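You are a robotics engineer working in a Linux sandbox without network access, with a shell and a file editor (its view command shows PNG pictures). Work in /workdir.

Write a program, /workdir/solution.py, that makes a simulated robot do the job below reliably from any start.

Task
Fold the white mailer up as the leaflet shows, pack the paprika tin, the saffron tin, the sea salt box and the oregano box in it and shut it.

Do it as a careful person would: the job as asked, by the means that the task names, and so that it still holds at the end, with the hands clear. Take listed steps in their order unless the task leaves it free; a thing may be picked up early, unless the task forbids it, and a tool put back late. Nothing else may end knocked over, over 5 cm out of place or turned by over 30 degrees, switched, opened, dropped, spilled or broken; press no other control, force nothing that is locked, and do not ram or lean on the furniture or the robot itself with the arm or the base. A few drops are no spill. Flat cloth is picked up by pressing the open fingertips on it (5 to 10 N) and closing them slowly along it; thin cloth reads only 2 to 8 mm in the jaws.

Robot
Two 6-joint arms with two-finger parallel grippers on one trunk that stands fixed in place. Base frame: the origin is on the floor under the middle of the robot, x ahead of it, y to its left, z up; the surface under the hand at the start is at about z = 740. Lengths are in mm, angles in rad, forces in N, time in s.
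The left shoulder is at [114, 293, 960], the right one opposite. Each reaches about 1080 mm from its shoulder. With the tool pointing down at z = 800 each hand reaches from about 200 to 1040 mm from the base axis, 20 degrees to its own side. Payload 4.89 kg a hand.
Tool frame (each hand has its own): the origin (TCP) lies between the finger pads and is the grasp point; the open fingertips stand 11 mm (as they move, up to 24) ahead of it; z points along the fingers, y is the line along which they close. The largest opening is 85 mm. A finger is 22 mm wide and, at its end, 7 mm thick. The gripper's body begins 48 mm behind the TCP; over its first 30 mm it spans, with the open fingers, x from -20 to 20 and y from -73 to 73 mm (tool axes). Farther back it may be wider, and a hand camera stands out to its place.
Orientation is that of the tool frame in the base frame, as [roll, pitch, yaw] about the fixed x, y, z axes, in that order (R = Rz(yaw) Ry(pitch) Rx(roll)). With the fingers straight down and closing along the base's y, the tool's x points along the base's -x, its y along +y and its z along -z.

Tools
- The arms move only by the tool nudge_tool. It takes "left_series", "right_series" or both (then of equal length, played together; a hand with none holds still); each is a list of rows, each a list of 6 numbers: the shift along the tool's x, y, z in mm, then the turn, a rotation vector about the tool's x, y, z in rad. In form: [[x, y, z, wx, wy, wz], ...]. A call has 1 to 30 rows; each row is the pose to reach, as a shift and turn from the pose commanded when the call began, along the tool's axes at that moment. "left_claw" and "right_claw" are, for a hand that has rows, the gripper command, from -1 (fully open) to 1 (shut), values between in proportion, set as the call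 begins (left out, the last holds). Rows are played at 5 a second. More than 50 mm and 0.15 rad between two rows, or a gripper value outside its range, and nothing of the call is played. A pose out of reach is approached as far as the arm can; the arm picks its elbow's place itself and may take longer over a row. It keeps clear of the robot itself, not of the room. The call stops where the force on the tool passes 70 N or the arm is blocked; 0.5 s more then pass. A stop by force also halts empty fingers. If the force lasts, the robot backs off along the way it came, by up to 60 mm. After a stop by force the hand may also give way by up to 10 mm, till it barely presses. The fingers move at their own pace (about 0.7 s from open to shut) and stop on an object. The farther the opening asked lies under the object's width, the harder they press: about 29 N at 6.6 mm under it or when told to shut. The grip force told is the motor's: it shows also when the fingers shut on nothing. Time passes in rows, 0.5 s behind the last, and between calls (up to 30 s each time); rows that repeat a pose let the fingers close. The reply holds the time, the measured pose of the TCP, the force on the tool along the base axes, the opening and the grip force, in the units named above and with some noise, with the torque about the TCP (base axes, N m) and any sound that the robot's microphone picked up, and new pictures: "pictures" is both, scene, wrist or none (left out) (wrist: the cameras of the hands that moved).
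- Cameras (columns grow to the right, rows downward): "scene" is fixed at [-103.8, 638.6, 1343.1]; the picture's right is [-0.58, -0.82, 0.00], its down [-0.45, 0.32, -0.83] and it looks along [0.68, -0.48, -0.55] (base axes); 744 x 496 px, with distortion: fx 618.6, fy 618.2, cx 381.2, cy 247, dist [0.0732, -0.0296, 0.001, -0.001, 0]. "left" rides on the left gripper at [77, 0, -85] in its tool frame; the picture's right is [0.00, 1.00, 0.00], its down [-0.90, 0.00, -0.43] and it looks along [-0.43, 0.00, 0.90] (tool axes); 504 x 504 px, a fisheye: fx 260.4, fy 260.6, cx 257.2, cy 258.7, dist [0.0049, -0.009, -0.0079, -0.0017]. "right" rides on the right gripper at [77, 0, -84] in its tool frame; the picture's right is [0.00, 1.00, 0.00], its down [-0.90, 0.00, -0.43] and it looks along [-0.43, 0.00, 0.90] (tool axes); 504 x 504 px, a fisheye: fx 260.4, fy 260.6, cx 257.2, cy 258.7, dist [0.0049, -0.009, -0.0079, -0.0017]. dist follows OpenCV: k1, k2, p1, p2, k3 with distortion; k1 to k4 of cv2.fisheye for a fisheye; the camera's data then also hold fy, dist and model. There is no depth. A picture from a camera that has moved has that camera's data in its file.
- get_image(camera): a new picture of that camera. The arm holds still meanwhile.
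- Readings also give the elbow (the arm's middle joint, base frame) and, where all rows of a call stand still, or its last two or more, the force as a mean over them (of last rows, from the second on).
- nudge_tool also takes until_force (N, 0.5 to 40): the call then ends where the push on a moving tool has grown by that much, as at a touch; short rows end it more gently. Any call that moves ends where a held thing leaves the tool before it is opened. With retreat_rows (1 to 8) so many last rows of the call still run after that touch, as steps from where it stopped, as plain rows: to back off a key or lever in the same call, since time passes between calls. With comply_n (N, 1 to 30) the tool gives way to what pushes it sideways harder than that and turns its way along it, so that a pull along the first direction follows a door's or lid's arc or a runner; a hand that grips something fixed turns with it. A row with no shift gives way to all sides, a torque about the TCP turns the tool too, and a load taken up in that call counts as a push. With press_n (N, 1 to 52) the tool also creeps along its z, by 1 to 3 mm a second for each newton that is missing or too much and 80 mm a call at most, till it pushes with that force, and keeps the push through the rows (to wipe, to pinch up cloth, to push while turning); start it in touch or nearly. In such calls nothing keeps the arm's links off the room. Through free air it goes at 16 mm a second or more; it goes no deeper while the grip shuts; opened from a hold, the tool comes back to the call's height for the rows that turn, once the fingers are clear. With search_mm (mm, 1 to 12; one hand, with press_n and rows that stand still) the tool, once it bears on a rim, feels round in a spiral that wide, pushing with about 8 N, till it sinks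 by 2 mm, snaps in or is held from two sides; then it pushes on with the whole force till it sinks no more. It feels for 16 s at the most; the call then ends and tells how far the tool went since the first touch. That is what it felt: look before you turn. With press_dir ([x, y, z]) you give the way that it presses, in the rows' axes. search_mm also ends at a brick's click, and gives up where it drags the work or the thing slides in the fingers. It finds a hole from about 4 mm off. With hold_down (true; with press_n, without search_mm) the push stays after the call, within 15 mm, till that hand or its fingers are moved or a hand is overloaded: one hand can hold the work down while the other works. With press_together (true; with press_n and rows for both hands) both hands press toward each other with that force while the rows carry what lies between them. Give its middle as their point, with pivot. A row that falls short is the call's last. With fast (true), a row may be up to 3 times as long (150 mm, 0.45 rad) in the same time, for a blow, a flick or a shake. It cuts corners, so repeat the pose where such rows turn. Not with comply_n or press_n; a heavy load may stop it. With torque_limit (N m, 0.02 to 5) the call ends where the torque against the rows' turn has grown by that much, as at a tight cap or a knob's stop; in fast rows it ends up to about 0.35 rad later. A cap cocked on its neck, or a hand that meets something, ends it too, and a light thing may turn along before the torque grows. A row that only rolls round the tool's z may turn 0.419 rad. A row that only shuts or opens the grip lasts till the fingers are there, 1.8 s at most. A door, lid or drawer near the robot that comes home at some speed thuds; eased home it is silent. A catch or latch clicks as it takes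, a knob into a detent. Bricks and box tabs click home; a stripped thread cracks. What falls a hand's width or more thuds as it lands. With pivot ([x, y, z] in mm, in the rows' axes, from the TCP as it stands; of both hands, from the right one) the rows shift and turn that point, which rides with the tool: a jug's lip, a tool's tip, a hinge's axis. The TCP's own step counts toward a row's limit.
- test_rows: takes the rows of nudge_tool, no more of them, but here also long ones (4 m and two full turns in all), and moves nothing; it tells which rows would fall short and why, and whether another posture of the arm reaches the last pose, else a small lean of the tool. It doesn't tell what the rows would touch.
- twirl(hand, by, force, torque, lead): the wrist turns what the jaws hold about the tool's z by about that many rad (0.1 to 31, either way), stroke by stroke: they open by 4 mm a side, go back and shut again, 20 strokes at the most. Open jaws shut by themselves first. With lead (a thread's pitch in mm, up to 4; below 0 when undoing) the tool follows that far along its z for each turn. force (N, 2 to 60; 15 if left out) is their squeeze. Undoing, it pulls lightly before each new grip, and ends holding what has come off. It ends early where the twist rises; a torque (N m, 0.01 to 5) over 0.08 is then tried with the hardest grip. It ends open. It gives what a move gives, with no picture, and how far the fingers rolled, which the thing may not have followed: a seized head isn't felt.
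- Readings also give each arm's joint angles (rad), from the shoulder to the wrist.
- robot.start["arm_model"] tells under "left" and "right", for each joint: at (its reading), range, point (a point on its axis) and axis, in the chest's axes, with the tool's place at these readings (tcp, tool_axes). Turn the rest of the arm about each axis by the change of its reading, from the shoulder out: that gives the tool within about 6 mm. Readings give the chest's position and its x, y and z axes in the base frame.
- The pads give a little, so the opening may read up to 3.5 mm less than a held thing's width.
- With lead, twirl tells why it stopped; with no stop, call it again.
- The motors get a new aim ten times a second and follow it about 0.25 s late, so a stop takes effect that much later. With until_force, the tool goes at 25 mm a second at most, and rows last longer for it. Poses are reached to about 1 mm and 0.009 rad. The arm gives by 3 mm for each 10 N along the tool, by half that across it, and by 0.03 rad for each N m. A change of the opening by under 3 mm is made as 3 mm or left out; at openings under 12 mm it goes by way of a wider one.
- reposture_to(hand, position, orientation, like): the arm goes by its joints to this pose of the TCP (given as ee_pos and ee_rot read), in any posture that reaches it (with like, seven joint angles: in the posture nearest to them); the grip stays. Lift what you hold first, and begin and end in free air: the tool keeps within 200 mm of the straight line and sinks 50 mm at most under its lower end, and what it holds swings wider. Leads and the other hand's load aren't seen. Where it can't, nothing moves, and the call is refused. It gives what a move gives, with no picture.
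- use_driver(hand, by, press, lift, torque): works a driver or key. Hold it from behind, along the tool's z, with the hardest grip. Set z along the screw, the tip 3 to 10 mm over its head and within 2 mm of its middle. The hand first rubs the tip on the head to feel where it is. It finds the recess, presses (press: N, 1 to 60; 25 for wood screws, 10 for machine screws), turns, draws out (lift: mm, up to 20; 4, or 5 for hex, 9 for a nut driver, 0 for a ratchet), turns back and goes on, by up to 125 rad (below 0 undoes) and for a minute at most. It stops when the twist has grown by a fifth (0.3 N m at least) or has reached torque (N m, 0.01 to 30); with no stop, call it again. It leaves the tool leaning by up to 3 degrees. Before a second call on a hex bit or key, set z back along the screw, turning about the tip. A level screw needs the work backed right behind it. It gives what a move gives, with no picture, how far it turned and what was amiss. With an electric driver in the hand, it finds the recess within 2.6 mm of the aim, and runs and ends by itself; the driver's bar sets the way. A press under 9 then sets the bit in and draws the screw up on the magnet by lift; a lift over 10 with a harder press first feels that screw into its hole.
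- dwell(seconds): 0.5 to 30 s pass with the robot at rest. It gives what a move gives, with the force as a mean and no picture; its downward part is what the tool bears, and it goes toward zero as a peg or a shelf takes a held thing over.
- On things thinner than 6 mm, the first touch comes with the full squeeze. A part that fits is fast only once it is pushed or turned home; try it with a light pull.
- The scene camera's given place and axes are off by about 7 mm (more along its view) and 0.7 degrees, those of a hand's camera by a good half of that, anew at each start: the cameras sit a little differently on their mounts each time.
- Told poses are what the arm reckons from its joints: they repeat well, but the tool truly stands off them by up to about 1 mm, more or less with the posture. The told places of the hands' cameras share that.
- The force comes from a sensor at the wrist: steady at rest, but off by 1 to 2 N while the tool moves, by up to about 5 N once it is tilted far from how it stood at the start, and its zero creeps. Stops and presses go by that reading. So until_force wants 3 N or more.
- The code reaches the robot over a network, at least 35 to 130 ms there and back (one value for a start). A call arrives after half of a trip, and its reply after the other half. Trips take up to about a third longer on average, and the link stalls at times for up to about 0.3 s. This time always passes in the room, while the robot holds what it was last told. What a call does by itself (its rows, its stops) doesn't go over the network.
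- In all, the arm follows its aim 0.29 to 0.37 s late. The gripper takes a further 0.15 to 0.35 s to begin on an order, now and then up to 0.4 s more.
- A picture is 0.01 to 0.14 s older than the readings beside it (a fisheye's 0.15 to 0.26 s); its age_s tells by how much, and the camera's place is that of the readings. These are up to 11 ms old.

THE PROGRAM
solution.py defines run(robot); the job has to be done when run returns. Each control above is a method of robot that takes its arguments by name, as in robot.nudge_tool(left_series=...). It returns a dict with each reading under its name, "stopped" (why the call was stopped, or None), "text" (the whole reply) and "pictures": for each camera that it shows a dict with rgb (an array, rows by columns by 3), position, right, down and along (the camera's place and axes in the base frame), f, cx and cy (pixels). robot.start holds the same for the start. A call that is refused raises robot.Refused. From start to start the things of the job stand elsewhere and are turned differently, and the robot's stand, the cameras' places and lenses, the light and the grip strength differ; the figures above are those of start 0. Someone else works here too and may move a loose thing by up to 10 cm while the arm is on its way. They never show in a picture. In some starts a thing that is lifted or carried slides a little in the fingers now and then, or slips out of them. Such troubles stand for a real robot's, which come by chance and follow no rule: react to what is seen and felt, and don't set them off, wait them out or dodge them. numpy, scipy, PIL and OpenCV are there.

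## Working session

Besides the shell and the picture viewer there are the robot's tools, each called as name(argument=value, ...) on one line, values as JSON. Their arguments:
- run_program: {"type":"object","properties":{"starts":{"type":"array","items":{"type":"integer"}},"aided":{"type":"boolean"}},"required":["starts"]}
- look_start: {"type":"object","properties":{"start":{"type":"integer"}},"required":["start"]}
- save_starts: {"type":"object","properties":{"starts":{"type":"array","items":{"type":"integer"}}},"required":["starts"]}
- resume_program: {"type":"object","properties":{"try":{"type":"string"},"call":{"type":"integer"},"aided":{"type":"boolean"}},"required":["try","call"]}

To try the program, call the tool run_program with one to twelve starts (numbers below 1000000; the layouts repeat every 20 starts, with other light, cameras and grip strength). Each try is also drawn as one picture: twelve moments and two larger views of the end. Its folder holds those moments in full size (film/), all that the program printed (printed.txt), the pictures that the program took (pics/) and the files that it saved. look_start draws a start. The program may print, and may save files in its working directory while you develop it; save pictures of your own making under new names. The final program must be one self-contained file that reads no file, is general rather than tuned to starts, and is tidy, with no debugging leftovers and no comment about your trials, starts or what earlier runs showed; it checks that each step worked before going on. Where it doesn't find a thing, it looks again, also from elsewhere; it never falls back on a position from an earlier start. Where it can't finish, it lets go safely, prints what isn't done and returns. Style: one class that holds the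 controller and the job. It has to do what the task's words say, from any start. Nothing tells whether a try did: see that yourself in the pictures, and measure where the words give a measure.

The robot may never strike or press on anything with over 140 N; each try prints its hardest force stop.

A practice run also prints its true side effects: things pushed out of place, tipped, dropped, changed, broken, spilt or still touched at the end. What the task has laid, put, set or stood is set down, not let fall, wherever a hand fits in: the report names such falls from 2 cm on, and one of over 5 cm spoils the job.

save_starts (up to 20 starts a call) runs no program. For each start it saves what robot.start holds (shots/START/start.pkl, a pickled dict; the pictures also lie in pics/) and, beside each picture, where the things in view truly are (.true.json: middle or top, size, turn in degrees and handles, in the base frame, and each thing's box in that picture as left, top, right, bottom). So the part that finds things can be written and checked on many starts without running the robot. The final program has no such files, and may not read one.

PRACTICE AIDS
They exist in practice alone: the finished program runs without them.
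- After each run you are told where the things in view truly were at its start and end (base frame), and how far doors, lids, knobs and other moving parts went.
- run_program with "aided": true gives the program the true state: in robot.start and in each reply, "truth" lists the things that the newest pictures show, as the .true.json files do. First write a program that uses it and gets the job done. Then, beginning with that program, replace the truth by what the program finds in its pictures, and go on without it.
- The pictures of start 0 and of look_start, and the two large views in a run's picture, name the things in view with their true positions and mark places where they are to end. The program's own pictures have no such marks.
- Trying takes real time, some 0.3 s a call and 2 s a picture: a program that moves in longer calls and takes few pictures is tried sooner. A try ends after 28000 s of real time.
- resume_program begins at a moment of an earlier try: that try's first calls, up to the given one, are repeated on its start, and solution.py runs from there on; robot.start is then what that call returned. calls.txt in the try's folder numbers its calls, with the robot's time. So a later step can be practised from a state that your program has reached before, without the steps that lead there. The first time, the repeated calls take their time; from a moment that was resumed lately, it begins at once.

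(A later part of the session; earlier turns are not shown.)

```bash
cd /workdir; ls; cat dev.py; cat mk.sh
```

```text
cam.py
dev.py
fit0.py
geo.py
mk.sh
mont.py
pics
runs
shots
solution.py
start0
t1.py
v
import numpy as np, cv2, os, sys, json
from scipy.spatial.transform import Rotation as Rot
L,R_='left','right'
rad=np.radians
def frame(z, y):
    z=np.array(z,float); z/=np.linalg.norm(z); y=np.array(y,float); y=y-z*(y@z); y/=np.linalg.norm(y)
    return np.column_stack([np.cross(y,z),y,z])
def rot(axis,deg):
    a=np.zeros(3); a['xyz'.index(axis)]=rad(deg); return Rot.from_rotvec(a).as_matrix()
def tiplen(w): return 11+np.sqrt(57.5**2-(w/2-5.7)**2)-44.1
def claw(w): return float(np.clip(1-2*w/85,-1,1))
# tool down in the box frame: camera on the -v side, fingers close along u
D0=frame([0,0,-1],[-1,0,0])
def ori(spin=0,tu=0,tv=0):
    """spin about vertical, then lean the body toward +u by tu and toward +v by tv"""
    return rot('y',tu)@rot('x',-tv)@rot('z',spin)@D0
SH={'left inner wall':'Li','left wall top':'Lt','left outer wall':'Lo','right inner wall':'Ri','right wall top':'Rt','right outer wall':'Ro','front wall':'F','back wall':'B','lid':'lid','tuck flap':'tuck','left front ear':'LFe','right front ear':'RFe','left back ear':'LBe','right back ear':'RBe','left lid wing':'Lw','right lid wing':'Rw'}
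class Dev:
    def __init__(s, robot):
        s.r=robot; s.last=robot.start; s.P={}; s.R={}; s.w={}
        for h in (L,R_): s.sync(h); s.w[h]=s.last[h+'_width']
        s.ang={}; s.z0=740.; s.tb=None
        s.note(s.last); s.setbox()
    def sync(s,h):
        s.P[h]=np.array(s.last[h+'_ee_pos'],float); s.R[h]=Rot.from_euler('xyz',s.last[h+'_ee_rot']).as_matrix()
    def note(s,rep):
        s.last=rep; t=rep.get('truth'); s.fresh={}
        if not t: return
        th=t['things'] if isinstance(t,dict) else t
        s.T={x['name']:x for x in th}
        for x in th:
            n=x['name'].replace('white mailer ','')
            if n in SH: s.ang[SH[n]]=x['now']; s.fresh[SH[n]]=x['now']
            if x['name']=='white mailer': s.tb=x
    def setbox(s,c=None,yaw=None):
        if c is None:
            if s.tb is None: return
            c=s.tb['centre']; yaw=s.tb['yaw']
        s.O=np.array([c[0],c[1],s.z0]); s.B=rot('z',yaw)
    def tip(s,h):
        p=np.array(s.last[h+'_ee_pos']); R=Rot.from_euler('xyz',s.last[h+'_ee_rot']).as_matrix()
        return s.B.T@(p+R[:,2]*tiplen(s.last[h+'_width'])-s.O)
    def cur(s,h):
        return s.B.T@(s.P[h]+s.R[h][:,2]*tiplen(s.w[h])-s.O), s.B.T@s.R[h]
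    def show(s,tag=''):
        o=f"{tag:7s}"
        for h in (L,R_):
            f=s.last.get(h+'_mean force',s.last[h+'_force']); j=lambda x:','.join(f'{k:.1f}' for k in x)
            if h in s.moved: o+=f" {h[0].upper()} {j(s.tip(h))} F {j(s.B.T@f)} w{s.last[h+'_width']:.0f}"
            elif np.linalg.norm(f)>4: o+=f" ({h[0]} {','.join(f'{k:.0f}' for k in s.B.T@f)})"
        if s.last.get('stopped'): o+=' STOP:'+str(s.last['stopped'])[:90]
        for l in s.last['text'].split('\n'):
            if not l.startswith(('stopped in','left_','right_','time_s','chest','left joints','right joints','stops so far')): o+=' |'+l[:200]
        if s.fresh: o+=' | '+' '.join(f'{k}={s.fresh[k]:.0f}' for k in SH.values() if k in s.fresh and abs(s.fresh[k])>=0.5)+" box=%d,%d,%d,%d"%(*s.tb['centre'][:2],s.tb['yaw'],s.tb['tilt'])
        print(o)
    def move(s,left=None,right=None,wl=None,wr=None,v=30,wv=0.12,hold=1,tag='',quiet=False,**kw):
        """each hand: (tip,R) or list of them, in the box frame"""
        W={}
        for h,way,w in ((L,left,wl),(R_,right,wr)):
            if w is not None:
                if way is None: 
                    p=s.B.T@(s.P[h]+s.R[h][:,2]*tiplen(w)-s.O); way=(p,s.B.T@s.R[h])
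                s.w[h]=w; kw[h+'_claw']=claw(w)
            if way is None: continue
            if isinstance(way,tuple): way=[way]
            W[h]=[(s.P[h],s.R[h])]+[(s.O+s.B@(np.array(p,float)-R[:,2]*tiplen(s.w[h])),s.B@R) for p,R in way]
        m=max(len(x) for x in W.values()); s.moved=list(W)
        for h in W: W[h]+= [W[h][-1]]*(m-len(W[h]))
        rows={h:[] for h in W}
        for i in range(m-1):
            n=1; seg={}
            for h in W:
                (p0,R0),(p1,R1)=W[h][i],W[h][i+1]; w=Rot.from_matrix(R0.T@R1).as_rotvec(); seg[h]=(p0,R0,p1-p0,w)
                n=max(n,int(np.ceil(max(np.linalg.norm(p1-p0)/v,np.linalg.norm(w)/wv))))
            for h,(p0,R0,d,w) in seg.items():
                for k in range(1,n+1): rows[h].append((p0+d*k/n,R0@Rot.from_rotvec(w*k/n).as_matrix()))
        for h in rows: rows[h]+=[rows[h][-1]]*hold
        N=len(next(iter(rows.values()))); pics=kw.pop('pictures',None)
        for a in range(0,N,30):
            args=dict(kw)
            for h in rows:
                args[h+'_series']=[[float(x) for x in np.r_[s.R[h].T@(p-s.P[h]),Rot.from_matrix(s.R[h].T@R).as_rotvec()]] for p,R in rows[h][a:a+30]]
            if pics and a+30>=N: args['pictures']=pics
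            s.note(s.r.nudge_tool(**args))
            for h in rows:
                old=(s.P[h],s.R[h]); s.P[h],s.R[h]=rows[h][a:a+30][-1]
                if s.last['stopped'] or 'press_n' in kw or 'comply_n' in kw: s.sync(h)
            if s.last['stopped']: break
        if not quiet: s.show(tag)
        return s.last
    def rel(s,h,d,**kw):
        p,R=s.cur(h); return s.move(**{h:(p+np.array(d,float),R)},**kw)
    def look(s,*cams,tag='look'):
        out=[]
        for c in cams:
            rep=s.r.get_image(camera=c); keep=s.last; s.note(rep); out.append(rep)
            if 'left_ee_pos' not in rep: s.last=keep
            print(tag,c,' '.join(f'{k}={s.fresh[k]:.0f}' for k in SH.values() if k in s.fresh), s.tb['centre'],s.tb['yaw'],s.tb['tilt'])
        return out
    def press(s,h,n,d=(0,0,-1),way=None,hold=4,**kw):
        p,R=s.cur(h)
        return s.move(**{h:way if way is not None else (p,R)},hold=hold,press_n=n,press_dir=[float(x) for x in R.T@np.array(d,float)],**kw)
    def release(s,h,up=25,d=None,**kw):
        s.rel(h,[0,0,up] if d is None else d,v=10,hold=2,quiet=True,**kw); s.sync(h)
    def hold(s,h,p,R,n,z=14):
        s.move(**{h:[(np.r_[p[:2],z+10],R),(np.r_[p[:2],z],R)]},hold=1,quiet=True)
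        s.rel(h,[0,0,-z-4],v=1.5,until_force=4,quiet=True)
        s.press(h,n,hold_down=True,hold=8,tag='hold')
    def exact(s):
        """box pose from the pivots of the truth"""
        A=[(0,0)];Bq=[s.tb['centre'][:2]]
        for n,k in SH.items():
            if 'white mailer '+n not in s.T: continue
            par,p,d=HINGE[k]; p=np.array([*p,1.35])
            if k[1:] in('Fe','Be'): p[1]=78.4*(1 if k[1]=='B' else -1)
            if k[1:]=='w': p[1]=152
            q=par
            while q is not None and q in s.fresh: q=HINGE[q][0]
            if q is not None: continue
            Q,t=panel(par,s.ang); A.append((Q@p+t)[:2]); Bq.append(s.T['white mailer '+n]['pivot'][:2])
        A=np.array(A,float);Bq=np.array(Bq,float); a=A-A.mean(0); b=Bq-Bq.mean(0); y0=rad(s.tb['yaw'])
        H=a.T@b+1e4*np.array([[np.cos(y0),np.sin(y0)],[0,0]]); y=np.arctan2(H[0,1]-H[1,0],H[0,0]+H[1,1])
        c=Bq.mean(0)-rot('z',np.degrees(y))[:2,:2]@A.mean(0); s.setbox(c,np.degrees(y)); print('   box',np.round(c,1),round(np.degrees(y),1),len(A))
    def F(s,h): return s.B.T@np.array(s.last.get(h+'_mean force',s.last[h+'_force']))
    def lift(s,h,piv,d,r,N,top,low=11,again=0,sag=0,a1=50,tag=''):
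        """friction-lift a flat panel and fold it to top: piv on its hinge, d outward"""
        d=np.r_[d,0.]; piv=np.r_[piv,0.]; V=ori(np.degrees(np.arctan2(d[0],-d[1]))); Z=np.array([0,0,1.])
        p=piv+d*(r+11+6)
        s.move(**{h:[(p+Z*40,V),(p+Z*5,V)]},hold=2,quiet=True,**{'w'+h[0]:0}); f0=s.F(h)
        s.rel(h,[0,0,-8],v=0.7,until_force=3,quiet=True)
        p0=s.cur(h)[0]-d*6+Z*0.6; pre=N*0.3
        s.move(**{h:[(p0+d*5,V),(p0-d*pre,V)]},v=3,hold=2,tag=tag+'pre')
        for i in range(4):
            f=s.F(h)-f0
            if -1.5<f@d-N<2.5 and f[2]<3.5: break
            k=np.clip((N-f@d)*0.35,-3,3); up=max(0,f[2]-.5)*.2; pre+=k; s.rel(h,-d*k+Z*up,v=2,hold=2,tag=tag+'pre')
        e=(s.tip(h)-p0)@d; p0=p0+d*e; pre+=e; piv=p0-d*(r+11)
        def at(a,pre,low):
            c,n=np.cos(rad(a)),np.sin(rad(a))
            if a<=90: return (piv+d*(11+(r-pre)*c+1.35*n)+Z*max(0,(r-pre)*n-low),V)
            return (piv+d*(11+(r-low)*c+1.35*n)+Z*((r-low)*n-2.7*c),V)
        def go(a,b,f,**kw): s.move(**{h:[f(x) for x in np.linspace(a,b,int(abs(a-b)/6)+2)[1:]]},pictures='wrist',tag=f'{tag}{b:.0f}',**kw)
        s.move(**{h:[at(a,pre+sag*min(1,a/15),0) for a in np.r_[np.degrees(np.array([1,2.5,4.5,7,10])/r),np.arange(np.degrees(14/r),a1,np.degrees(6/r)),a1]]},pictures='wrist',tag=tag+'up',hold=2)
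        if top is None: s.rel(h,d*28,v=6,pictures='wrist',tag=tag+'rest'); return
        s.move(**{h:[(p0+d*4+Z*r*.55,V),(p0+d*4+Z*3,V)]},hold=0,quiet=True)
        f=lambda a:at(a,np.interp(a,[50,85],[2,0]),low)
        go(12 if r<80 else 6,90,f)
        if top>90: go(90,top,f,hold=20 if again else 2)
        for i in range(again): go(top,95,f,quiet=True); go(95,top,f,hold=20)
        go(top,0.58*top-15,f,quiet=True); s.rel(h,d*8+Z*50,pictures='wrist',tag=tag+'free')
    def ear(s,h,n,top=152):
        sg=1 if n[0]=='R' else -1; W=n[1]; sv=1 if W=='B' else -1; A0=s.ang[W]
        def at(e,gap=0):
            R=ori(0,sg*np.interp(e,[0,150],[45,25]),np.interp(e,[20,110],[0,-18*(sv>0)]))
            P,Q=on(n,[sg*np.interp(e,[0,80,152],[119,111,126]),sv*np.interp(e,[0,80],[71,67]),0],np.eye(3),**{W:np.interp(e,[0,60],[A0,86]),n:e}); m=-Q[:,2]
            return (P+m*(gap+11*abs(m@R[:,0])+7*abs(m@R[:,1])),R)
        p,R=at(0,14)
        s.move(**{h:[(p+[sg*45,0,60],R),(p+[sg*25,0,0],R),(p,R)]},quiet=True,**{'w'+h[0]:0})
        s.move(**{h:[at(e) for e in np.linspace(0,top,16)]},hold=8,pictures='wrist',tag=n)
        s.move(**{h:[at(e,min(8,top-e)) for e in np.arange(top-10,69,-10)]+[(at(70,8)[0]+[sg*35,0,50],at(70)[1])]},pictures='wrist',tag=n+'free')
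    def crank(s):
        g=rad(40); z=-np.array([np.cos(g),np.sin(g),0]); R=frame(z,[0,0,1]); tip=np.array([106,76,1.35])
        s.move(right=on('RBe',tip-z*50,R,RBe=67),wr=22,quiet=True)
        s.move(right=on('RBe',tip,R,RBe=67),v=12,quiet=True)
        s.move(right=on('RBe',tip,R,RBe=67),wr=0,hold=5,tag='pinch')
        e=lambda B: np.interp(B,[0,20,90,135],[67,67,0,-12])
        def go(a,b,**kw): s.move(right=[on('RBe',tip,R,B=B,RBe=e(B)) for B in np.linspace(a,b,int(abs(a-b)/6)+2)[1:]],pictures='wrist',tag=f'B{b}',**kw)
        go(0,134,hold=20); go(134,95,quiet=True); go(95,134,hold=20); go(134,82)
        s.move(right=on('RBe',tip,R,B=82,RBe=e(82)),wr=22,hold=4,quiet=True)
        s.move(right=on('RBe',tip-z*60,R,B=82,RBe=e(82)),pictures='both')
    def jaw(s,sg,u,z,lam,w):
        return (np.array([sg*(u-w/2*np.cos(rad(lam))),0,z+w/2*np.sin(rad(lam))]),ori(0,sg*lam,0))
    def chain(s,h,sg,a1=44):
        W='w'+h[0]; J=lambda *a: s.jaw(sg,*a)
        s.lift(h,(sg*144.6,0),(sg,0),57.7,8,None,a1=a1,tag='c')
        s.move(**{h:[J(222,40,50,44),J(212,6.5,50,44)],W:44},quiet=True)
        s.move(**{h:J(186,6.5,50,44)},v=5,pictures='wrist',tag='under')
        at=lambda o:J(88.3+97.5*np.cos(rad(o)),1.35+97.5*np.sin(rad(o)),50,44)
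        for a,b in ((5,30),(30,60),(60,100)): s.move(**{h:[at(o) for o in np.linspace(a,b,6)]},pictures='wrist',tag=f'o{b}',hold=8 if b>90 else 1)
        s.move(**{h:[at(o) for o in np.linspace(100,55,5)]+[J(215,90,50,44)]},pictures='wrist',tag='free')
    def draw(s,h,sg):
        """pull both walls upright by the ears of one side"""
        W='w'+h[0]; V=ori(90*sg); u=sg*90
        s.move(**{h:[([u+sg*40,0,110],V),([u,0,90],V)],W:60},quiet=True)
        s.move(**{h:([u,0,63],V)},hold=2,pictures='wrist',tag='above')
        s.rel(h,[0,0,-16],v=1,until_force=4,tag='touch')
        for w in (50,40,30):
            s.press(h,7,hold=3,quiet=True); z=s.cur(h)[0][2]
            s.move(**{h:([u,0,z-3.5],V),W:w},hold=3,pictures='wrist',tag=f'draw{w}')
        s.press(h,16,hold_down=True,hold=6,pictures='wrist',tag='held')
        p,R=s.cur(h); s.move(**{h:(p+[0,0,4.5],R),W:37},hold=4,pictures='wrist',tag='back')
    def side(s,h,sg):
        W='w'+h[0]; J=lambda *a: s.jaw(sg,*a)
        def at(o,w):
            c,n=np.cos(rad(o)),np.sin(rad(o)); r=np.interp(o,[40,90],[92,87])
            return J(88.3+r*c+3+w/2,1.35+r*n-3-w*.866,60,w)
        p,R=at(21,28)
        s.move(**{h:[(p+[sg*40,0,90],R),(p+[sg*40,0,0],R),(p,R)],W:28},quiet=True)
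        s.move(**{h:[at(o,28) for o in np.linspace(21,60,7)[1:]]},pictures='wrist',tag='o60')
        s.move(**{h:[at(o,44) for o in np.linspace(66,90,5)],W:44},pictures='wrist',tag='o90')
        s.move(**{h:[J(90.3,46,60,44),J(90.3,46,45,44)]},v=6,pictures='wrist',tag='roll45')
        for w in (36,28): s.move(**{h:J(90.3,46,45,w),W:w},hold=3,pictures='wrist',tag=f'w{w}')
        s.move(**{h:[J(90.3,*a,28) for a in ((46,30),(44,15),(40,5),(33,0))]},v=4,pictures='wrist',tag='roll0')
        s.move(**{h:[J(90.3,25,0,34),J(90.3,6,0,34)],W:34},v=4,hold=2,pictures='wrist',tag='low')
        for i in range(8):
            w=s.last[h+'_width']
            if w<11: break
            s.move(**{h:J(90,6,0,max(9.5,w-5)),W:max(0,w-7)},hold=3,pictures='wrist',tag=f'sq')
        s.move(**{W:14},hold=5,pictures='wrist',tag='w14')
        s.move(**{W:25},hold=4,pictures='wrist',tag='w25')
        s.move(**{h:([sg*85,0,70],ori())},v=15,pictures='wrist',tag='out')
    def seat(s,h,sg):
        s.move(**{'w'+h[0]:0},hold=3,quiet=True)
        s.move(**{h:([sg*82,0,62],ori())},quiet=True)
        s.rel(h,[0,0,-12],v=1,until_force=4,pictures='wrist',tag='touch')
        for n in (15,30): s.press(h,n,hold=6,pictures='wrist',tag=f'p{n}')
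        s.release(h,40); s.look(h)
    def wings(s,top=105,wf=8):
        A=dict(B=s.ang['B'],lid=s.ang['lid'])
        def tool(sg,g): return frame([-sg*np.cos(rad(g)),-np.sin(rad(g)),0],[0,0,sg])
        def pin(sg,W,back=0):
            R=tool(sg,80); n='LR'[sg>0]+'w'
            return on(n,np.array([sg*104,166,1.35])-R[:,2]*back,R,**A,**{n:W})
        def both(f,**kw): return s.move(left=f(-1),right=f(1),**kw)
        both(lambda sg:pin(sg,0,60),wl=24,wr=24,quiet=True)
        both(lambda sg:pin(sg,0),v=12,pictures='wrist',tag='over')
        both(lambda sg:pin(sg,0),wl=0,wr=0,hold=5,pictures='wrist',tag='pinch')
        both(lambda sg:[pin(sg,W) for W in np.linspace(0,top,12)[1:]],hold=6,pictures='both',tag='turn')
        both(lambda sg:[pin(sg,W) for W in np.linspace(top,58,6)[1:]],quiet=True)
        both(lambda sg:pin(sg,58),wl=20,wr=20,hold=4,quiet=True)
        both(lambda sg:pin(sg,58,50),v=12,pictures='both',tag='free')
        def sq(sg,u,n,v=160): return on('lid',[sg*u,v,1.35+n],tool(sg,55),**A)
        both(lambda sg:[sq(sg,135,7,215),sq(sg,125,7)],wl=30,wr=30,pictures='wrist',tag='beside')
        for u in (86,62): both(lambda sg:sq(sg,u,7),v=6,pictures='wrist',tag=f'u{u}')
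        for w,n in ((20,5),(wf,2)): both(lambda sg:sq(sg,60,n),wl=w,wr=w,hold=8,pictures='wrist',tag=f'w{w}')
        both(lambda sg:sq(sg,60,7),wl=34,wr=34,hold=4,pictures='wrist',tag='open')
        both(lambda sg:sq(sg,125,7),v=8,pictures='both',tag='free')
    def flap(s,top=108):
        l0=s.ang['lid']; R=frame([0,-1,0],[0,0,-1])
        def pin(T,back=0): return on('tuck',[-15,204.2+20+back,1.35],R,B=89.3,lid=np.interp(T,[0,top],[l0,l0-8]),tuck=T)
        s.move(left=pin(0,70),wl=24,quiet=True)
        s.move(left=pin(0),v=12,quiet=True)
        s.move(left=pin(0),wl=0,hold=5,pictures='wrist',tag='pinch')
        s.move(left=[pin(T) for T in np.linspace(0,top,12)[1:]],hold=4,pictures='both',tag='turn')
        s.move(left=[pin(T) for T in np.linspace(top,58,6)[1:]],quiet=True)
        s.move(left=pin(58),wl=22,hold=4,quiet=True)
        s.move(left=pin(58,55),v=12,pictures='both',tag='free')
    def tuckat(s,l,gap=0,T0=57):
        T=np.interp(l,[-27,0,20,40,52,58,66,76],[T0,T0+3,T0+10,80,100,114,114,110]); R=ori(0,0,np.interp(l,[-27,20,58],[10,-5,-50]))
        P,Q=on('tuck',[0,204.2+32,0],np.eye(3),B=89.3,lid=l,tuck=T); m=-Q[:,2]
        return (P+m*(gap+11*abs(m@R[:,0])-np.interp(l,[40,58],[0,1.5])),R)
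    def lidat(s,l,gap=0,r=42):
        R=ori(90,0,np.interp(l,[35,90],[30,10])); P,Q=on('lid',[0,104.6+r,0],np.eye(3),B=90.5,lid=l-1); m=-Q[:,2]
        return (P+m*(gap+7*abs(m@R[:,1])-1.5),R)
HINGE={'F':(None,(0,-51.5),(0,-1)),'B':(None,(0,51.5),(0,1)),'lid':('B',(0,104.6),(0,1)),'tuck':('lid',(0,204.2),(0,1))}
for _s,_n in ((1,'R'),(-1,'L')):
    for _k,_p,_u in (('o',None,88.3),('t',_n+'o',141.2),('i',_n+'t',148),('Fe','F',85),('Be','B',85),('w','lid',77)): HINGE[_n+_k]=(_p,(_s*_u,0),(_s,0))
def panel(n,A):
    if n is None: return np.eye(3),np.zeros(3)
    par,p,d=HINGE[n]; R0,t0=panel(par,A); p=np.r_[p,1.35]
    R=Rot.from_rotvec(np.cross(np.r_[d,0],[0,0,1])*rad(A.get(n,0))).as_matrix()
    return R0@R,t0+R0@(p-R@p)
def on(n,p,R,**A):
    Q,t=panel(n,A); return Q@np.array(p,float)+t,Q@R
#!/bin/bash
cat /workdir/dev.py - > /workdir/solution.py
```

```bash
cd /workdir; cat geo.py; cat cam.py; cat fit0.py; ls runs | tail -50
```

```text
from dev import *
def boxpts(x,y,s,st=5):
    g=[np.linspace(a,b,max(2,int(abs(b-a)/st)+1)) for a,b in (x,y,s)]
    P=np.stack(np.meshgrid(*g,indexing='ij'),-1); m=np.ones(P.shape[:3],bool); m[1:-1,1:-1,1:-1]=False
    return P[m]*[1,1,-1]
def grip(w):
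    """named point clouds, tool axes, origin between the fingertips"""
    o={}; k=tiplen(w)-tiplen(0)   # negative when open
    for sg,n in ((1,'+'),(-1,'-')):
        f=lambda a,b:(sg*(w/2+a),sg*(w/2+b))
        o['pad'+n]=np.vstack([boxpts((-11,11),f(0,7),(0,8),2),boxpts((-11,11),f(0,14),(8,37.5),2.5)])
        o['fol'+n]=np.vstack([boxpts((-13.5,13.5),f(8,20),(30,42),3),boxpts((-13.5,13.5),f(8,30),(42,52),3),boxpts((-19.5,19.5),f(2,14),(47,60),3)])
        a=np.array([w/2+24,47.]); b=np.array([56+11*w/85,92+k]); 
        o['cpl'+n]=np.vstack([boxpts((-13.5,13.5),(sg*(p[0]-6),sg*(p[0]+6)),(p[1]-4,p[1]+6),4) for p in np.linspace(a,b,7)]+[boxpts((-13.5,13.5),(sg*30,sg*b[0]),(b[1],b[1]+12))])
    o['palm']=boxpts((-20,20),(-30,30),(72+k,110+k))
    t=np.linspace(0,2*np.pi,32)
    o['body']=np.array([[38*np.cos(a),38*np.sin(a),-z] for a in t for z in np.arange(110+k,170,6)])
    o['wrist']=np.array([[46*np.cos(a),46*np.sin(a),-z] for a in t for z in np.arange(170+k,320,8)])
    o['cam']=boxpts((38,97),(-22,22),(96+k,139+k)); o['blk']=boxpts((-55,-30),(-25,25),(94+k,144+k))
    return o
def mir(p): return [(-u,v) for u,v in p]
ear=[(85,54.3),(128,54.3),(132.6,58.5),(132.6,86.9),(107.5,101.2),(85,102.5)]
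POLY={None:[(-88.3,-51.5),(88.3,-51.5),(88.3,51.5),(-88.3,51.5)],'F':[(-86,-51.5),(-86,-104.7),(86,-104.7),(86,-51.5)],'B':[(-86,51.5),(-86,104.6),(86,104.6),(86,51.5)],
'lid':[(-78,104.6),(-78,204.2),(78,204.2),(78,104.6)],'tuck':[(-72.7,204.2),(-72.7,234),(-67.5,246.5),(-55,251.7),(55,251.7),(67.5,246.5),(72.7,234),(72.7,204.2)],
'Ro':[(88.3,-53.1),(141.2,-53.1),(141.2,53.1),(88.3,53.1)],'Rt':[(141.2,-51),(148,-49),(148,49),(141.2,51)],
'Ri':[(148,-49),(199.6,-46.1),(199.6,-9.5),(202.3,-9.5),(202.3,9.5),(199.6,9.5),(199.6,46.1),(148,49)],'RBe':ear,'RFe':[(u,-v) for u,v in ear],
'Rw':[(77,107),(100,117.5),(113,132),(121.2,150),(121.2,182.5),(77,197.7)]}
for k in list(POLY):
    if k and k[0]=='R': POLY['L'+k[1:]]=mir(POLY[k])
def inside(poly,q):
    a=poly; b=np.roll(poly,-1,0); y=q[:,1:2]
    c=((a[:,1]>y)!=(b[:,1]>y))&(q[:,:1]<(b[:,0]-a[:,0])*(y-a[:,1])/(b[:,1]-a[:,1]+1e-12)+a[:,0])
    return c.sum(1)%2==1
def dist(P,n,A):
    Q,t=panel(n,A); q=(P-t)@Q; poly=np.array(POLY[n],float); a=poly; b=np.roll(poly,-1,0); e=b-a
    d=q[:,None,:2]-a; k=np.clip((d*e).sum(-1)/(e*e).sum(-1),0,1); dd=np.linalg.norm(d-k[...,None]*e,axis=-1).min(1)
    dd[inside(poly,q)]=0; h=np.abs(q[:,2]-1.35)-1.35
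    return np.where(dd>0,np.hypot(dd,np.maximum(h,0)),h)
def clear(p,R,w,A,skip=(),lim=8):
    out=[]
    for g,P in grip(w).items():
        P=P@R.T+p
        if P[:,2].min()<lim: out.append((round(P[:,2].min(),1),g,'table'))
        for n in POLY:
            if n in skip and g[:3]=='pad': continue
            d=dist(P,n,A).min()
            if d<lim: out.append((round(d,1),g,n))
    return sorted(out,key=lambda x:x[0])
def gap(a,b):
    from scipy.spatial import cKDTree as T
    A,B=[np.vstack(list(grip(w).values()))@R.T+p for p,R,w in (a,b)]
    return round(T(A).query(B)[0].min(),1)
def fmt(c,n=4): return ' '.join(f'{g}/{k}:{d}' for d,g,k in c[:n])
import json,cv2,numpy as np
def load(path):
    c=json.load(open(path[:-4]+'.json')); c={k:(np.array(v) if isinstance(v,list) else v) for k,v in c.items()}
    c['rgb']=cv2.imread(path)[:,:,::-1].copy(); return c
def project(c,P):
    P=np.asarray(P,float); d=P-c['position']
    x,y,z=d@c['right'],d@c['down'],d@c['along']; k=c['dist']
    if c['model']=='fisheye':
        r=np.hypot(x,y)+1e-9; t=np.arctan2(r,z); t2=t*t
        s=t*(1+t2*(k[0]+t2*(k[1]+t2*(k[2]+t2*k[3]))))/r
        s=np.where(t<1.25,s,1e3)
        a,b=x*s,y*s
    else:
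        x,y=x/z,y/z; r2=x*x+y*y; s=1+r2*(k[0]+r2*(k[1]+r2*k[4]))
        a=x*s+2*k[2]*x*y+k[3]*(r2+2*x*x); b=y*s+k[2]*(r2+2*y*y)+2*k[3]*x*y
    return np.stack([c['cx']+c['f']*a,c['cy']+c['fy']*b],-1)
def plane(c,o,eu,ev,ur,vr,res):
    U,V=np.meshgrid(np.arange(ur[0],ur[1],res),np.arange(vr[1],vr[0],-res))
    P=np.array(o)+U[...,None]*np.array(eu)+V[...,None]*np.array(ev)
    uv=project(c,P).astype(np.float32)
    return cv2.remap(c['rgb'],uv[...,0],uv[...,1],cv2.INTER_CUBIC)
from cam import *
import glob
from scipy.optimize import least_squares
from scipy.spatial.transform import Rotation as Rot
from scipy.ndimage import map_coordinates, gaussian_filter
fs=sorted(glob.glob('runs/014_start15/pics/*_right.png'))[1:]
cs=[load(f) for f in fs]
G=[gaussian_filter(c['rgb'][...,2].astype(float),0.6) for c in cs]
# straight segments of the right half
segs={'front':((14,-103.5),(82,-103.5)),'feT':((88,-102),(107,-101)),'feC':((111,-100),(131,-88)),'feE':((133,-85),(133,-60)),'oF':((135,-52.5),(140,-52.5)),
'iF':((146,-48.5),(197,-45.5)),'iE1':((199.6,-43),(199.6,-14)),'iE2':((199.6,14),(199.6,43)),'iB':((197,45.5),(146,48.5)),'oB':((140,52.5),(135,52.5)),
'beE':((133,60),(133,85)),'beC':((131,88),(111,100)),'beT':((107,101),(97,101.5)),'wE':((124,155),(124,183)),'wT':((122,186),(81,198)),'tS':((73,208),(73,230)),'tE':((50,250),(5,250))}
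N=list(segs); S0=np.array([segs[n] for n in N],float)
d=S0[:,1]-S0[:,0]; nr=np.stack([d[:,1],-d[:,0]],1); nr/=np.linalg.norm(nr,axis=1)[:,None]
def pts(x):
    S=S0+x[9:].reshape(-1,2,1)*nr[:,None]
    P=[];Nn=[]
    for s,n in zip(S,nr):
        k=max(3,int(np.linalg.norm(S0[len(P)//2][1]-S0[len(P)//2][0])/2.5)); t=np.linspace(0,1,k)[:,None]; p=s[0]+(s[1]-s[0])*t
        for m in (1,-1): P.append(p*[m,1]); Nn.append(np.tile(n*[m,1],(k,1)))
    return np.vstack(P),np.vstack(Nn),S
def cor(c,x):
    R=np.column_stack([c['right'],c['down'],c['along']]); R2=R@Rot.from_rotvec(x[3:6]/200).as_matrix()
    return dict(c,position=c['position']+R@x[6:9],right=R2[:,0],down=R2[:,1],along=R2[:,2])
def W(x,P):
    a=np.radians(x[2]); return np.c_[x[0]+P[:,0]*np.cos(a)-P[:,1]*np.sin(a),x[1]+P[:,0]*np.sin(a)+P[:,1]*np.cos(a),np.full(len(P),742.7)]
x=np.zeros(9+2*len(N)); x[:3]=459,-85,-86
for it,rng in enumerate((16,10,6,4,3,3)):
    P,Nn,S=pts(x); obs=[]
    for c,g in zip(cs,G):
        k=cor(c,x); a=project(k,W(x,P)); T=Nn[:,::-1]*[1,-1]; t=project(k,W(x,P+T*.5))-a; b=project(k,W(x,P+Nn*.5))-a
        n=t[:,::-1]*[1,-1]; n/=np.linalg.norm(n,axis=1)[:,None]; n*=np.sign((n*b).sum(1))[:,None]
        o=np.arange(-rng,rng+.01,.25); q=a[:,None]+n[:,None]*o[None,:,None]
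        f=lambda q: map_coordinates(g,[q[...,1],q[...,0]],order=1)
        gr=f(q-n[:,None]*.7)-f(q+n[:,None]*.7); j=gr.argmax(1); e=q[np.arange(len(a)),j]
        out=map_coordinates(c['rgb'][...,0].astype(float),(e+n*4).T[::-1],order=1)
        ok=(np.hypot(*(a-252).T)<235)&(gr.max(1)>25)&(j>0)&(j<len(o)-1)&(out>45)
        obs.append((ok,e[ok],n[ok]))
    def res(x):
        P=W(x,pts(x)[0]); return np.concatenate([((project(cor(c,x),P[ok])-e)*n).sum(1) for c,(ok,e,n) in zip(cs,obs)]+[x[9:]*(3 if it<2 else .05),[(x[9]+x[10])*5]])
    r=least_squares(res,x,loss='soft_l1',f_scale=.5); x=r.x
    print(it,np.round(x[:9],2),np.median(abs(r.fun)),len(r.fun))
for n,s in zip(N,pts(x)[2]): print(n,np.round(s,1).tolist())
a=np.radians(x[2]); eu=np.array([np.cos(a),np.sin(a),0]); ev=np.array([-np.sin(a),np.cos(a),0])
ims=[]
for i,vr in ((9,(-110,110)),(6,(60,260))):
    im=plane(cor(cs[i],x),[x[0],x[1],742.7],eu,ev,(0,210),vr,0.25).copy()
    for u in range(0,210,10): cv2.line(im,(u*4,0),(u*4,900),(0,160,160),1); cv2.putText(im,str(u),(u*4,12),0,0.4,(0,0,255))
    for v in range(vr[0],vr[1],10): cv2.line(im,(0,(vr[1]-v)*4),(900,(vr[1]-v)*4),(0,160,160),1); cv2.putText(im,str(v),(2,(vr[1]-v)*4),0,0.4,(0,0,255))
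    ims.append(cv2.copyMakeBorder(im,0,880-im.shape[0],0,0,0))
cv2.imwrite('v/a.png',np.hstack(ims)[:,:,::-1])
002_start0
003_start5
004_start5
005_start5
006_start5
007_start5
008_start5
009_start5
010_start5
011_start5
012_start5
013_start5
014_start15
015_start9
016_start13
017_start13
018_start13
019_start13
020_start13
021_start13
022_start13
023_start13
024_start13
025_start13
026_start13
027_start13
028_start13
029_start13
030_start13
031_start13
032_start13
033_start13
034_start13
035_start13
036_start13
037_start13
038_start13
```

```bash
cd /workdir; tail -n 40 solution.py | sed -n '/^def run/,$p'; cat runs/037_start13/printed.txt | tail -40; cat runs/038_start13/printed.txt | tail -30; tail -30 runs/037_start13/calls.txt | cut -c1-150
```

```text
def run(robot):
    s=Dev(robot); s.exact(); s.w[L]=0; s.w[R_]=0
    A=s.tuckat; D=s.lidat
    p,R=D(34,25)
    s.move(right=[([170,50,170],ori(90,20,0)),(p+[70,20,40],R),(p,R)],quiet=True)
    s.move(right=D(38),v=4,pictures='both',tag='on')
    def go(a,b,**kw):
        ls=np.linspace(a,b,int(abs(a-b)/4)+2); s.move(left=[A(l) for l in ls],right=[D(l) for l in ls],v=6,pictures='both',tag=f'l{b}',**kw)
    go(40,52); go(52,58); go(58,64); go(64,70)
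    s.rel(L,[0,-25,10],v=5,pictures='both',tag='off')
    for a,b in ((70,80),(80,91)): s.move(right=[D(l) for l in np.linspace(a,b,4)],v=3,pictures='both',tag=f'l{b}',hold=3)
    s.press(R_,20,hold=10,pictures='both',tag='press')
    s.release(R_,45); s.look('right','scene')
    s.move(right=[([0,-32,80],ori(90)),([0,-32,72],ori(90))],quiet=True)
    s.rel(R_,[0,0,-22],v=1.5,until_force=6,pictures='both',tag='touch')
    s.press(R_,15,hold=20,pictures='both',tag='press')
    s.release(R_,60); s.look('right','scene')
    robot.dwell(seconds=20); s.look('scene')
   box [566.6  17.7] -80.4 7
hold    R 76.3,-21.4,60.4 F -0.5,-7.1,26.1 w0 | Lt=95 Ri=84 Rt=95 Ro=90 F=90 B=89 lid=-27 Lw=92 Rw=90 box=567,18,-80,0
pinch   L -15.9,106.7,159.9 F -0.5,0.4,-0.2 w3 (r -1,-7,31) | Lt=95 Ri=85 Rt=95 Ro=90 F=90 B=90 lid=-27 Lw=92 Rw=90 box=567,18,-80,0
turn    L -16.3,89.6,143.8 F 5.5,-0.1,5.8 w3 (r -1,-4,30) | Ri=84 Rt=95 Ro=90 F=90 B=89 lid=-32 tuck=105 RFe=90 RBe=90 Lw=92 Rw=90 box=568,18,-81,0
free    L -15.4,71.3,205.6 F 1.3,-0.4,0.4 w22 (r -0,-4,30) | Li=85 Lt=95 Ri=84 Rt=95 Ro=90 F=90 B=91 lid=-29 tuck=55 Lw=92 Rw=90 box=568,18,-81,0
l0      L -0.9,31.5,175.9 F -0.3,0.7,0.8 w0 (r -1,-3,30) | Ri=84 Rt=95 Ro=90 F=90 B=91 lid=-3 tuck=62 RFe=90 Lw=92 Rw=90 box=568,18,-81,0
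l18     L -0.9,-7.1,157.5 F 0.7,0.6,0.8 w0 (r -1,-3,30) | Lt=95 Ri=84 Rt=95 Ro=90 F=90 B=91 lid=14 tuck=69 Lw=92 Rw=90 box=568,18,-80,0
look left Lt=95 Ri=84 Rt=95 Ro=90 F=90 B=91 lid=13 tuck=71 Lw=92 Rw=90 [568.0, 12.0, 741.0] -81.0 0
l40     L -0.5,-38.5,118.4 F 1.9,-0.7,3.8 w0 | Li=85 Lt=95 Ri=84 Rt=95 Ro=90 F=90 lid=34 tuck=85 Lw=92 Rw=90 box=569,12,-81,0
stop    R 0.1,60.8,45.4 F -0.3,-0.0,0.2 w0 | Li=85 Lt=95 Lo=90 Rt=95 F=90 B=91 lid=32 tuck=86 Lw=92 Rw=90 box=570,13,-82,0
l52     L -0.4,-43.7,90.8 F 2.2,-3.0,4.2 w0 | Li=85 Lt=95 Lo=90 Rt=95 F=90 B=91 lid=44 tuck=101 Lw=92 Rw=90 box=571,12,-81,0
l58     L -0.5,-41.3,79.1 F 2.9,-3.4,4.0 w0 | Li=85 Lt=95 Lo=90 Rt=95 F=90 B=91 lid=50 tuck=111 Lw=92 Rw=90 box=571,12,-81,0
l64     L -0.7,-43.8,69.0 F 3.0,-3.0,3.5 w0 | Li=85 Lt=95 Lo=90 Rt=95 F=90 B=91 lid=51 tuck=112 Lw=92 Rw=90 box=571,12,-81,0
l73     L -0.7,-46.7,54.1 F 3.3,-0.4,1.2 w0 | Li=85 Lt=95 Lo=90 Rt=95 F=90 B=91 lid=23 tuck=63 Lw=92 Rw=90 box=569,13,-82,0
off     L -0.5,-72.1,64.3 F 3.1,-0.4,0.9 w0 | Li=85 Lt=95 Lo=90 Rt=95 F=90 B=91 lid=23 tuck=63 Lw=92 Rw=90 box=569,13,-82,0
   box [568.6  12.2] -81.2 5
on      R 0.1,29.5,90.9 F 0.6,1.1,1.9 w0 | Li=85 Lt=95 Ri=84 Rt=95 F=90 B=92 lid=34 tuck=83 Lw=92 Rw=90 box=571,12,-82,0
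l52     L 0.3,-45.5,90.0 F 2.9,-4.3,3.2 w0 R 0.2,20.3,82.4 F 0.3,2.2,1.3 w0 | Li=85 Lt=95 Ri=84 Rt=95 F=90 B=91 lid=52 tuck=90 Lw=92 Rw=90 box=574,12,-82,0
l58     L 0.2,-43.2,76.4 F 3.5,-4.4,2.5 w0 R 0.0,17.5,79.0 F -0.4,1.4,1.9 w0 | Li=85 Lt=95 Ri=84 Rt=95 F=90 B=91 lid=62 tuck=81 Lw=92 Rw=90 box=583,14,-81,0
l64     L 0.2,-44.4,66.5 F 3.4,-1.3,2.4 w0 R 0.3,13.9,74.7 F 0.5,0.3,1.0 w0 | Lt=95 Lo=90 Ri=84 Rt=95 Ro=90 F=90 B=91 lid=69 tuck=69 Rw=90 box=587,14,-81,0
l70     L 0.2,-46.9,56.1 F 3.4,-1.0,2.5 w0 R 0.2,12.4,69.6 F 0.2,-0.6,0.7 w0 | Lo=90 Ri=84 Rt=95 Ro=90 F=90 B=91 lid=75 tuck=64 Rw=90 box=588,14,-81,0
off     L -0.7,-72.3,67.0 F 3.1,-0.1,0.8 w0 | Lo=90 Ri=84 Rt=95 Ro=90 F=90 B=91 lid=74 tuck=55 Rw=90 box=588,14,-81,0
l80     R -0.1,10.4,63.1 F 0.5,0.0,2.5 w0 | Lo=90 Ri=84 Rt=95 Ro=90 F=90 B=91 lid=81 tuck=55 Rw=90 box=587,15,-81,0
l91     R -0.1,9.6,58.8 F 0.8,-2.8,8.8 w0 | Lt=95 Lo=90 Ri=84 Rt=95 Ro=90 F=90 B=91 lid=86 tuck=46 Rw=90 box=586,15,-81,0
press   R -0.0,10.1,57.8 F 2.6,-4.9,18.8 w0 | Lt=95 Lo=90 Ri=84 Rt=95 Ro=90 F=90 B=91 lid=87 tuck=33 Rw=90 box=586,15,-81,0
look right Lt=95 Lo=90 Ri=84 Rt=95 Ro=90 F=91 B=91 lid=66 tuck=51 Rw=90 [583.0, 14.0, 741.0] -81.0 0
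look scene Lo=90 Ri=84 Rt=95 Ro=90 F=91 B=91 lid=66 tuck=51 Rw=90 [583.0, 14.0, 741.0] -81.0 0
touch   R -0.2,-32.8,59.6 F 0.8,-0.1,2.2 w0 STOP:stopped in row 12 (right hand): the force on the tool changed by as much as was asked; the | Lo=90 Ri=84 Rt=95 Ro=90 F=91 B=91 lid=86 tuck=43 Rw=90 box=567,12,-81,0
press   R -0.4,-32.6,57.9 F 2.1,-3.0,14.1 w0 | Lt=95 Lo=90 Ri=84 Rt=95 Ro=90 F=91 B=91 lid=87 tuck=33 Rw=90 box=568,12,-81,0
look right Lt=94 Lo=90 Ri=84 Rt=95 Ro=90 F=91 B=91 lid=74 tuck=50 Rw=90 [566.0, 11.0, 741.0] -81.0 0
look scene Lt=94 Lo=90 Ri=84 Rt=95 Ro=90 F=91 B=91 lid=74 tuck=50 Rw=90 [566.0, 11.0, 741.0] -81.0 0
look scene Lt=94 Lo=90 Ri=84 Rt=95 Ro=90 F=91 B=91 lid=74 tuck=51 Rw=90 [566.0, 12.0, 741.0] -81.0 0
179 433.9 s nudge_tool
180 436.2 s nudge_tool
181 437.8 s nudge_tool
182 440.3 s nudge_tool
183 442.7 s nudge_tool
184 444.4 s nudge_tool
185 447.1 s nudge_tool
186 449.1 s nudge_tool
187 450.9 s nudge_tool
188 452.8 s nudge_tool
189 455.2 s nudge_tool
190 457.3 s nudge_tool
191 459.3 s nudge_tool
192 461.5 s nudge_tool
193 467.4 s nudge_tool
194 470.3 s nudge_tool
195 473.1 s nudge_tool
196 475.0 s nudge_tool
197 479.4 s nudge_tool
198 484.1 s nudge_tool
199 487.1 s nudge_tool
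200 489.2 s nudge_tool
201 489.2 s get_image
202 492.7 s nudge_tool
203 496.4 s nudge_tool
204 499.1 s nudge_tool
205 500.9 s nudge_tool
206 502.4 s nudge_tool
207 504.9 s nudge_tool
208 506.9 s nudge_tool
```

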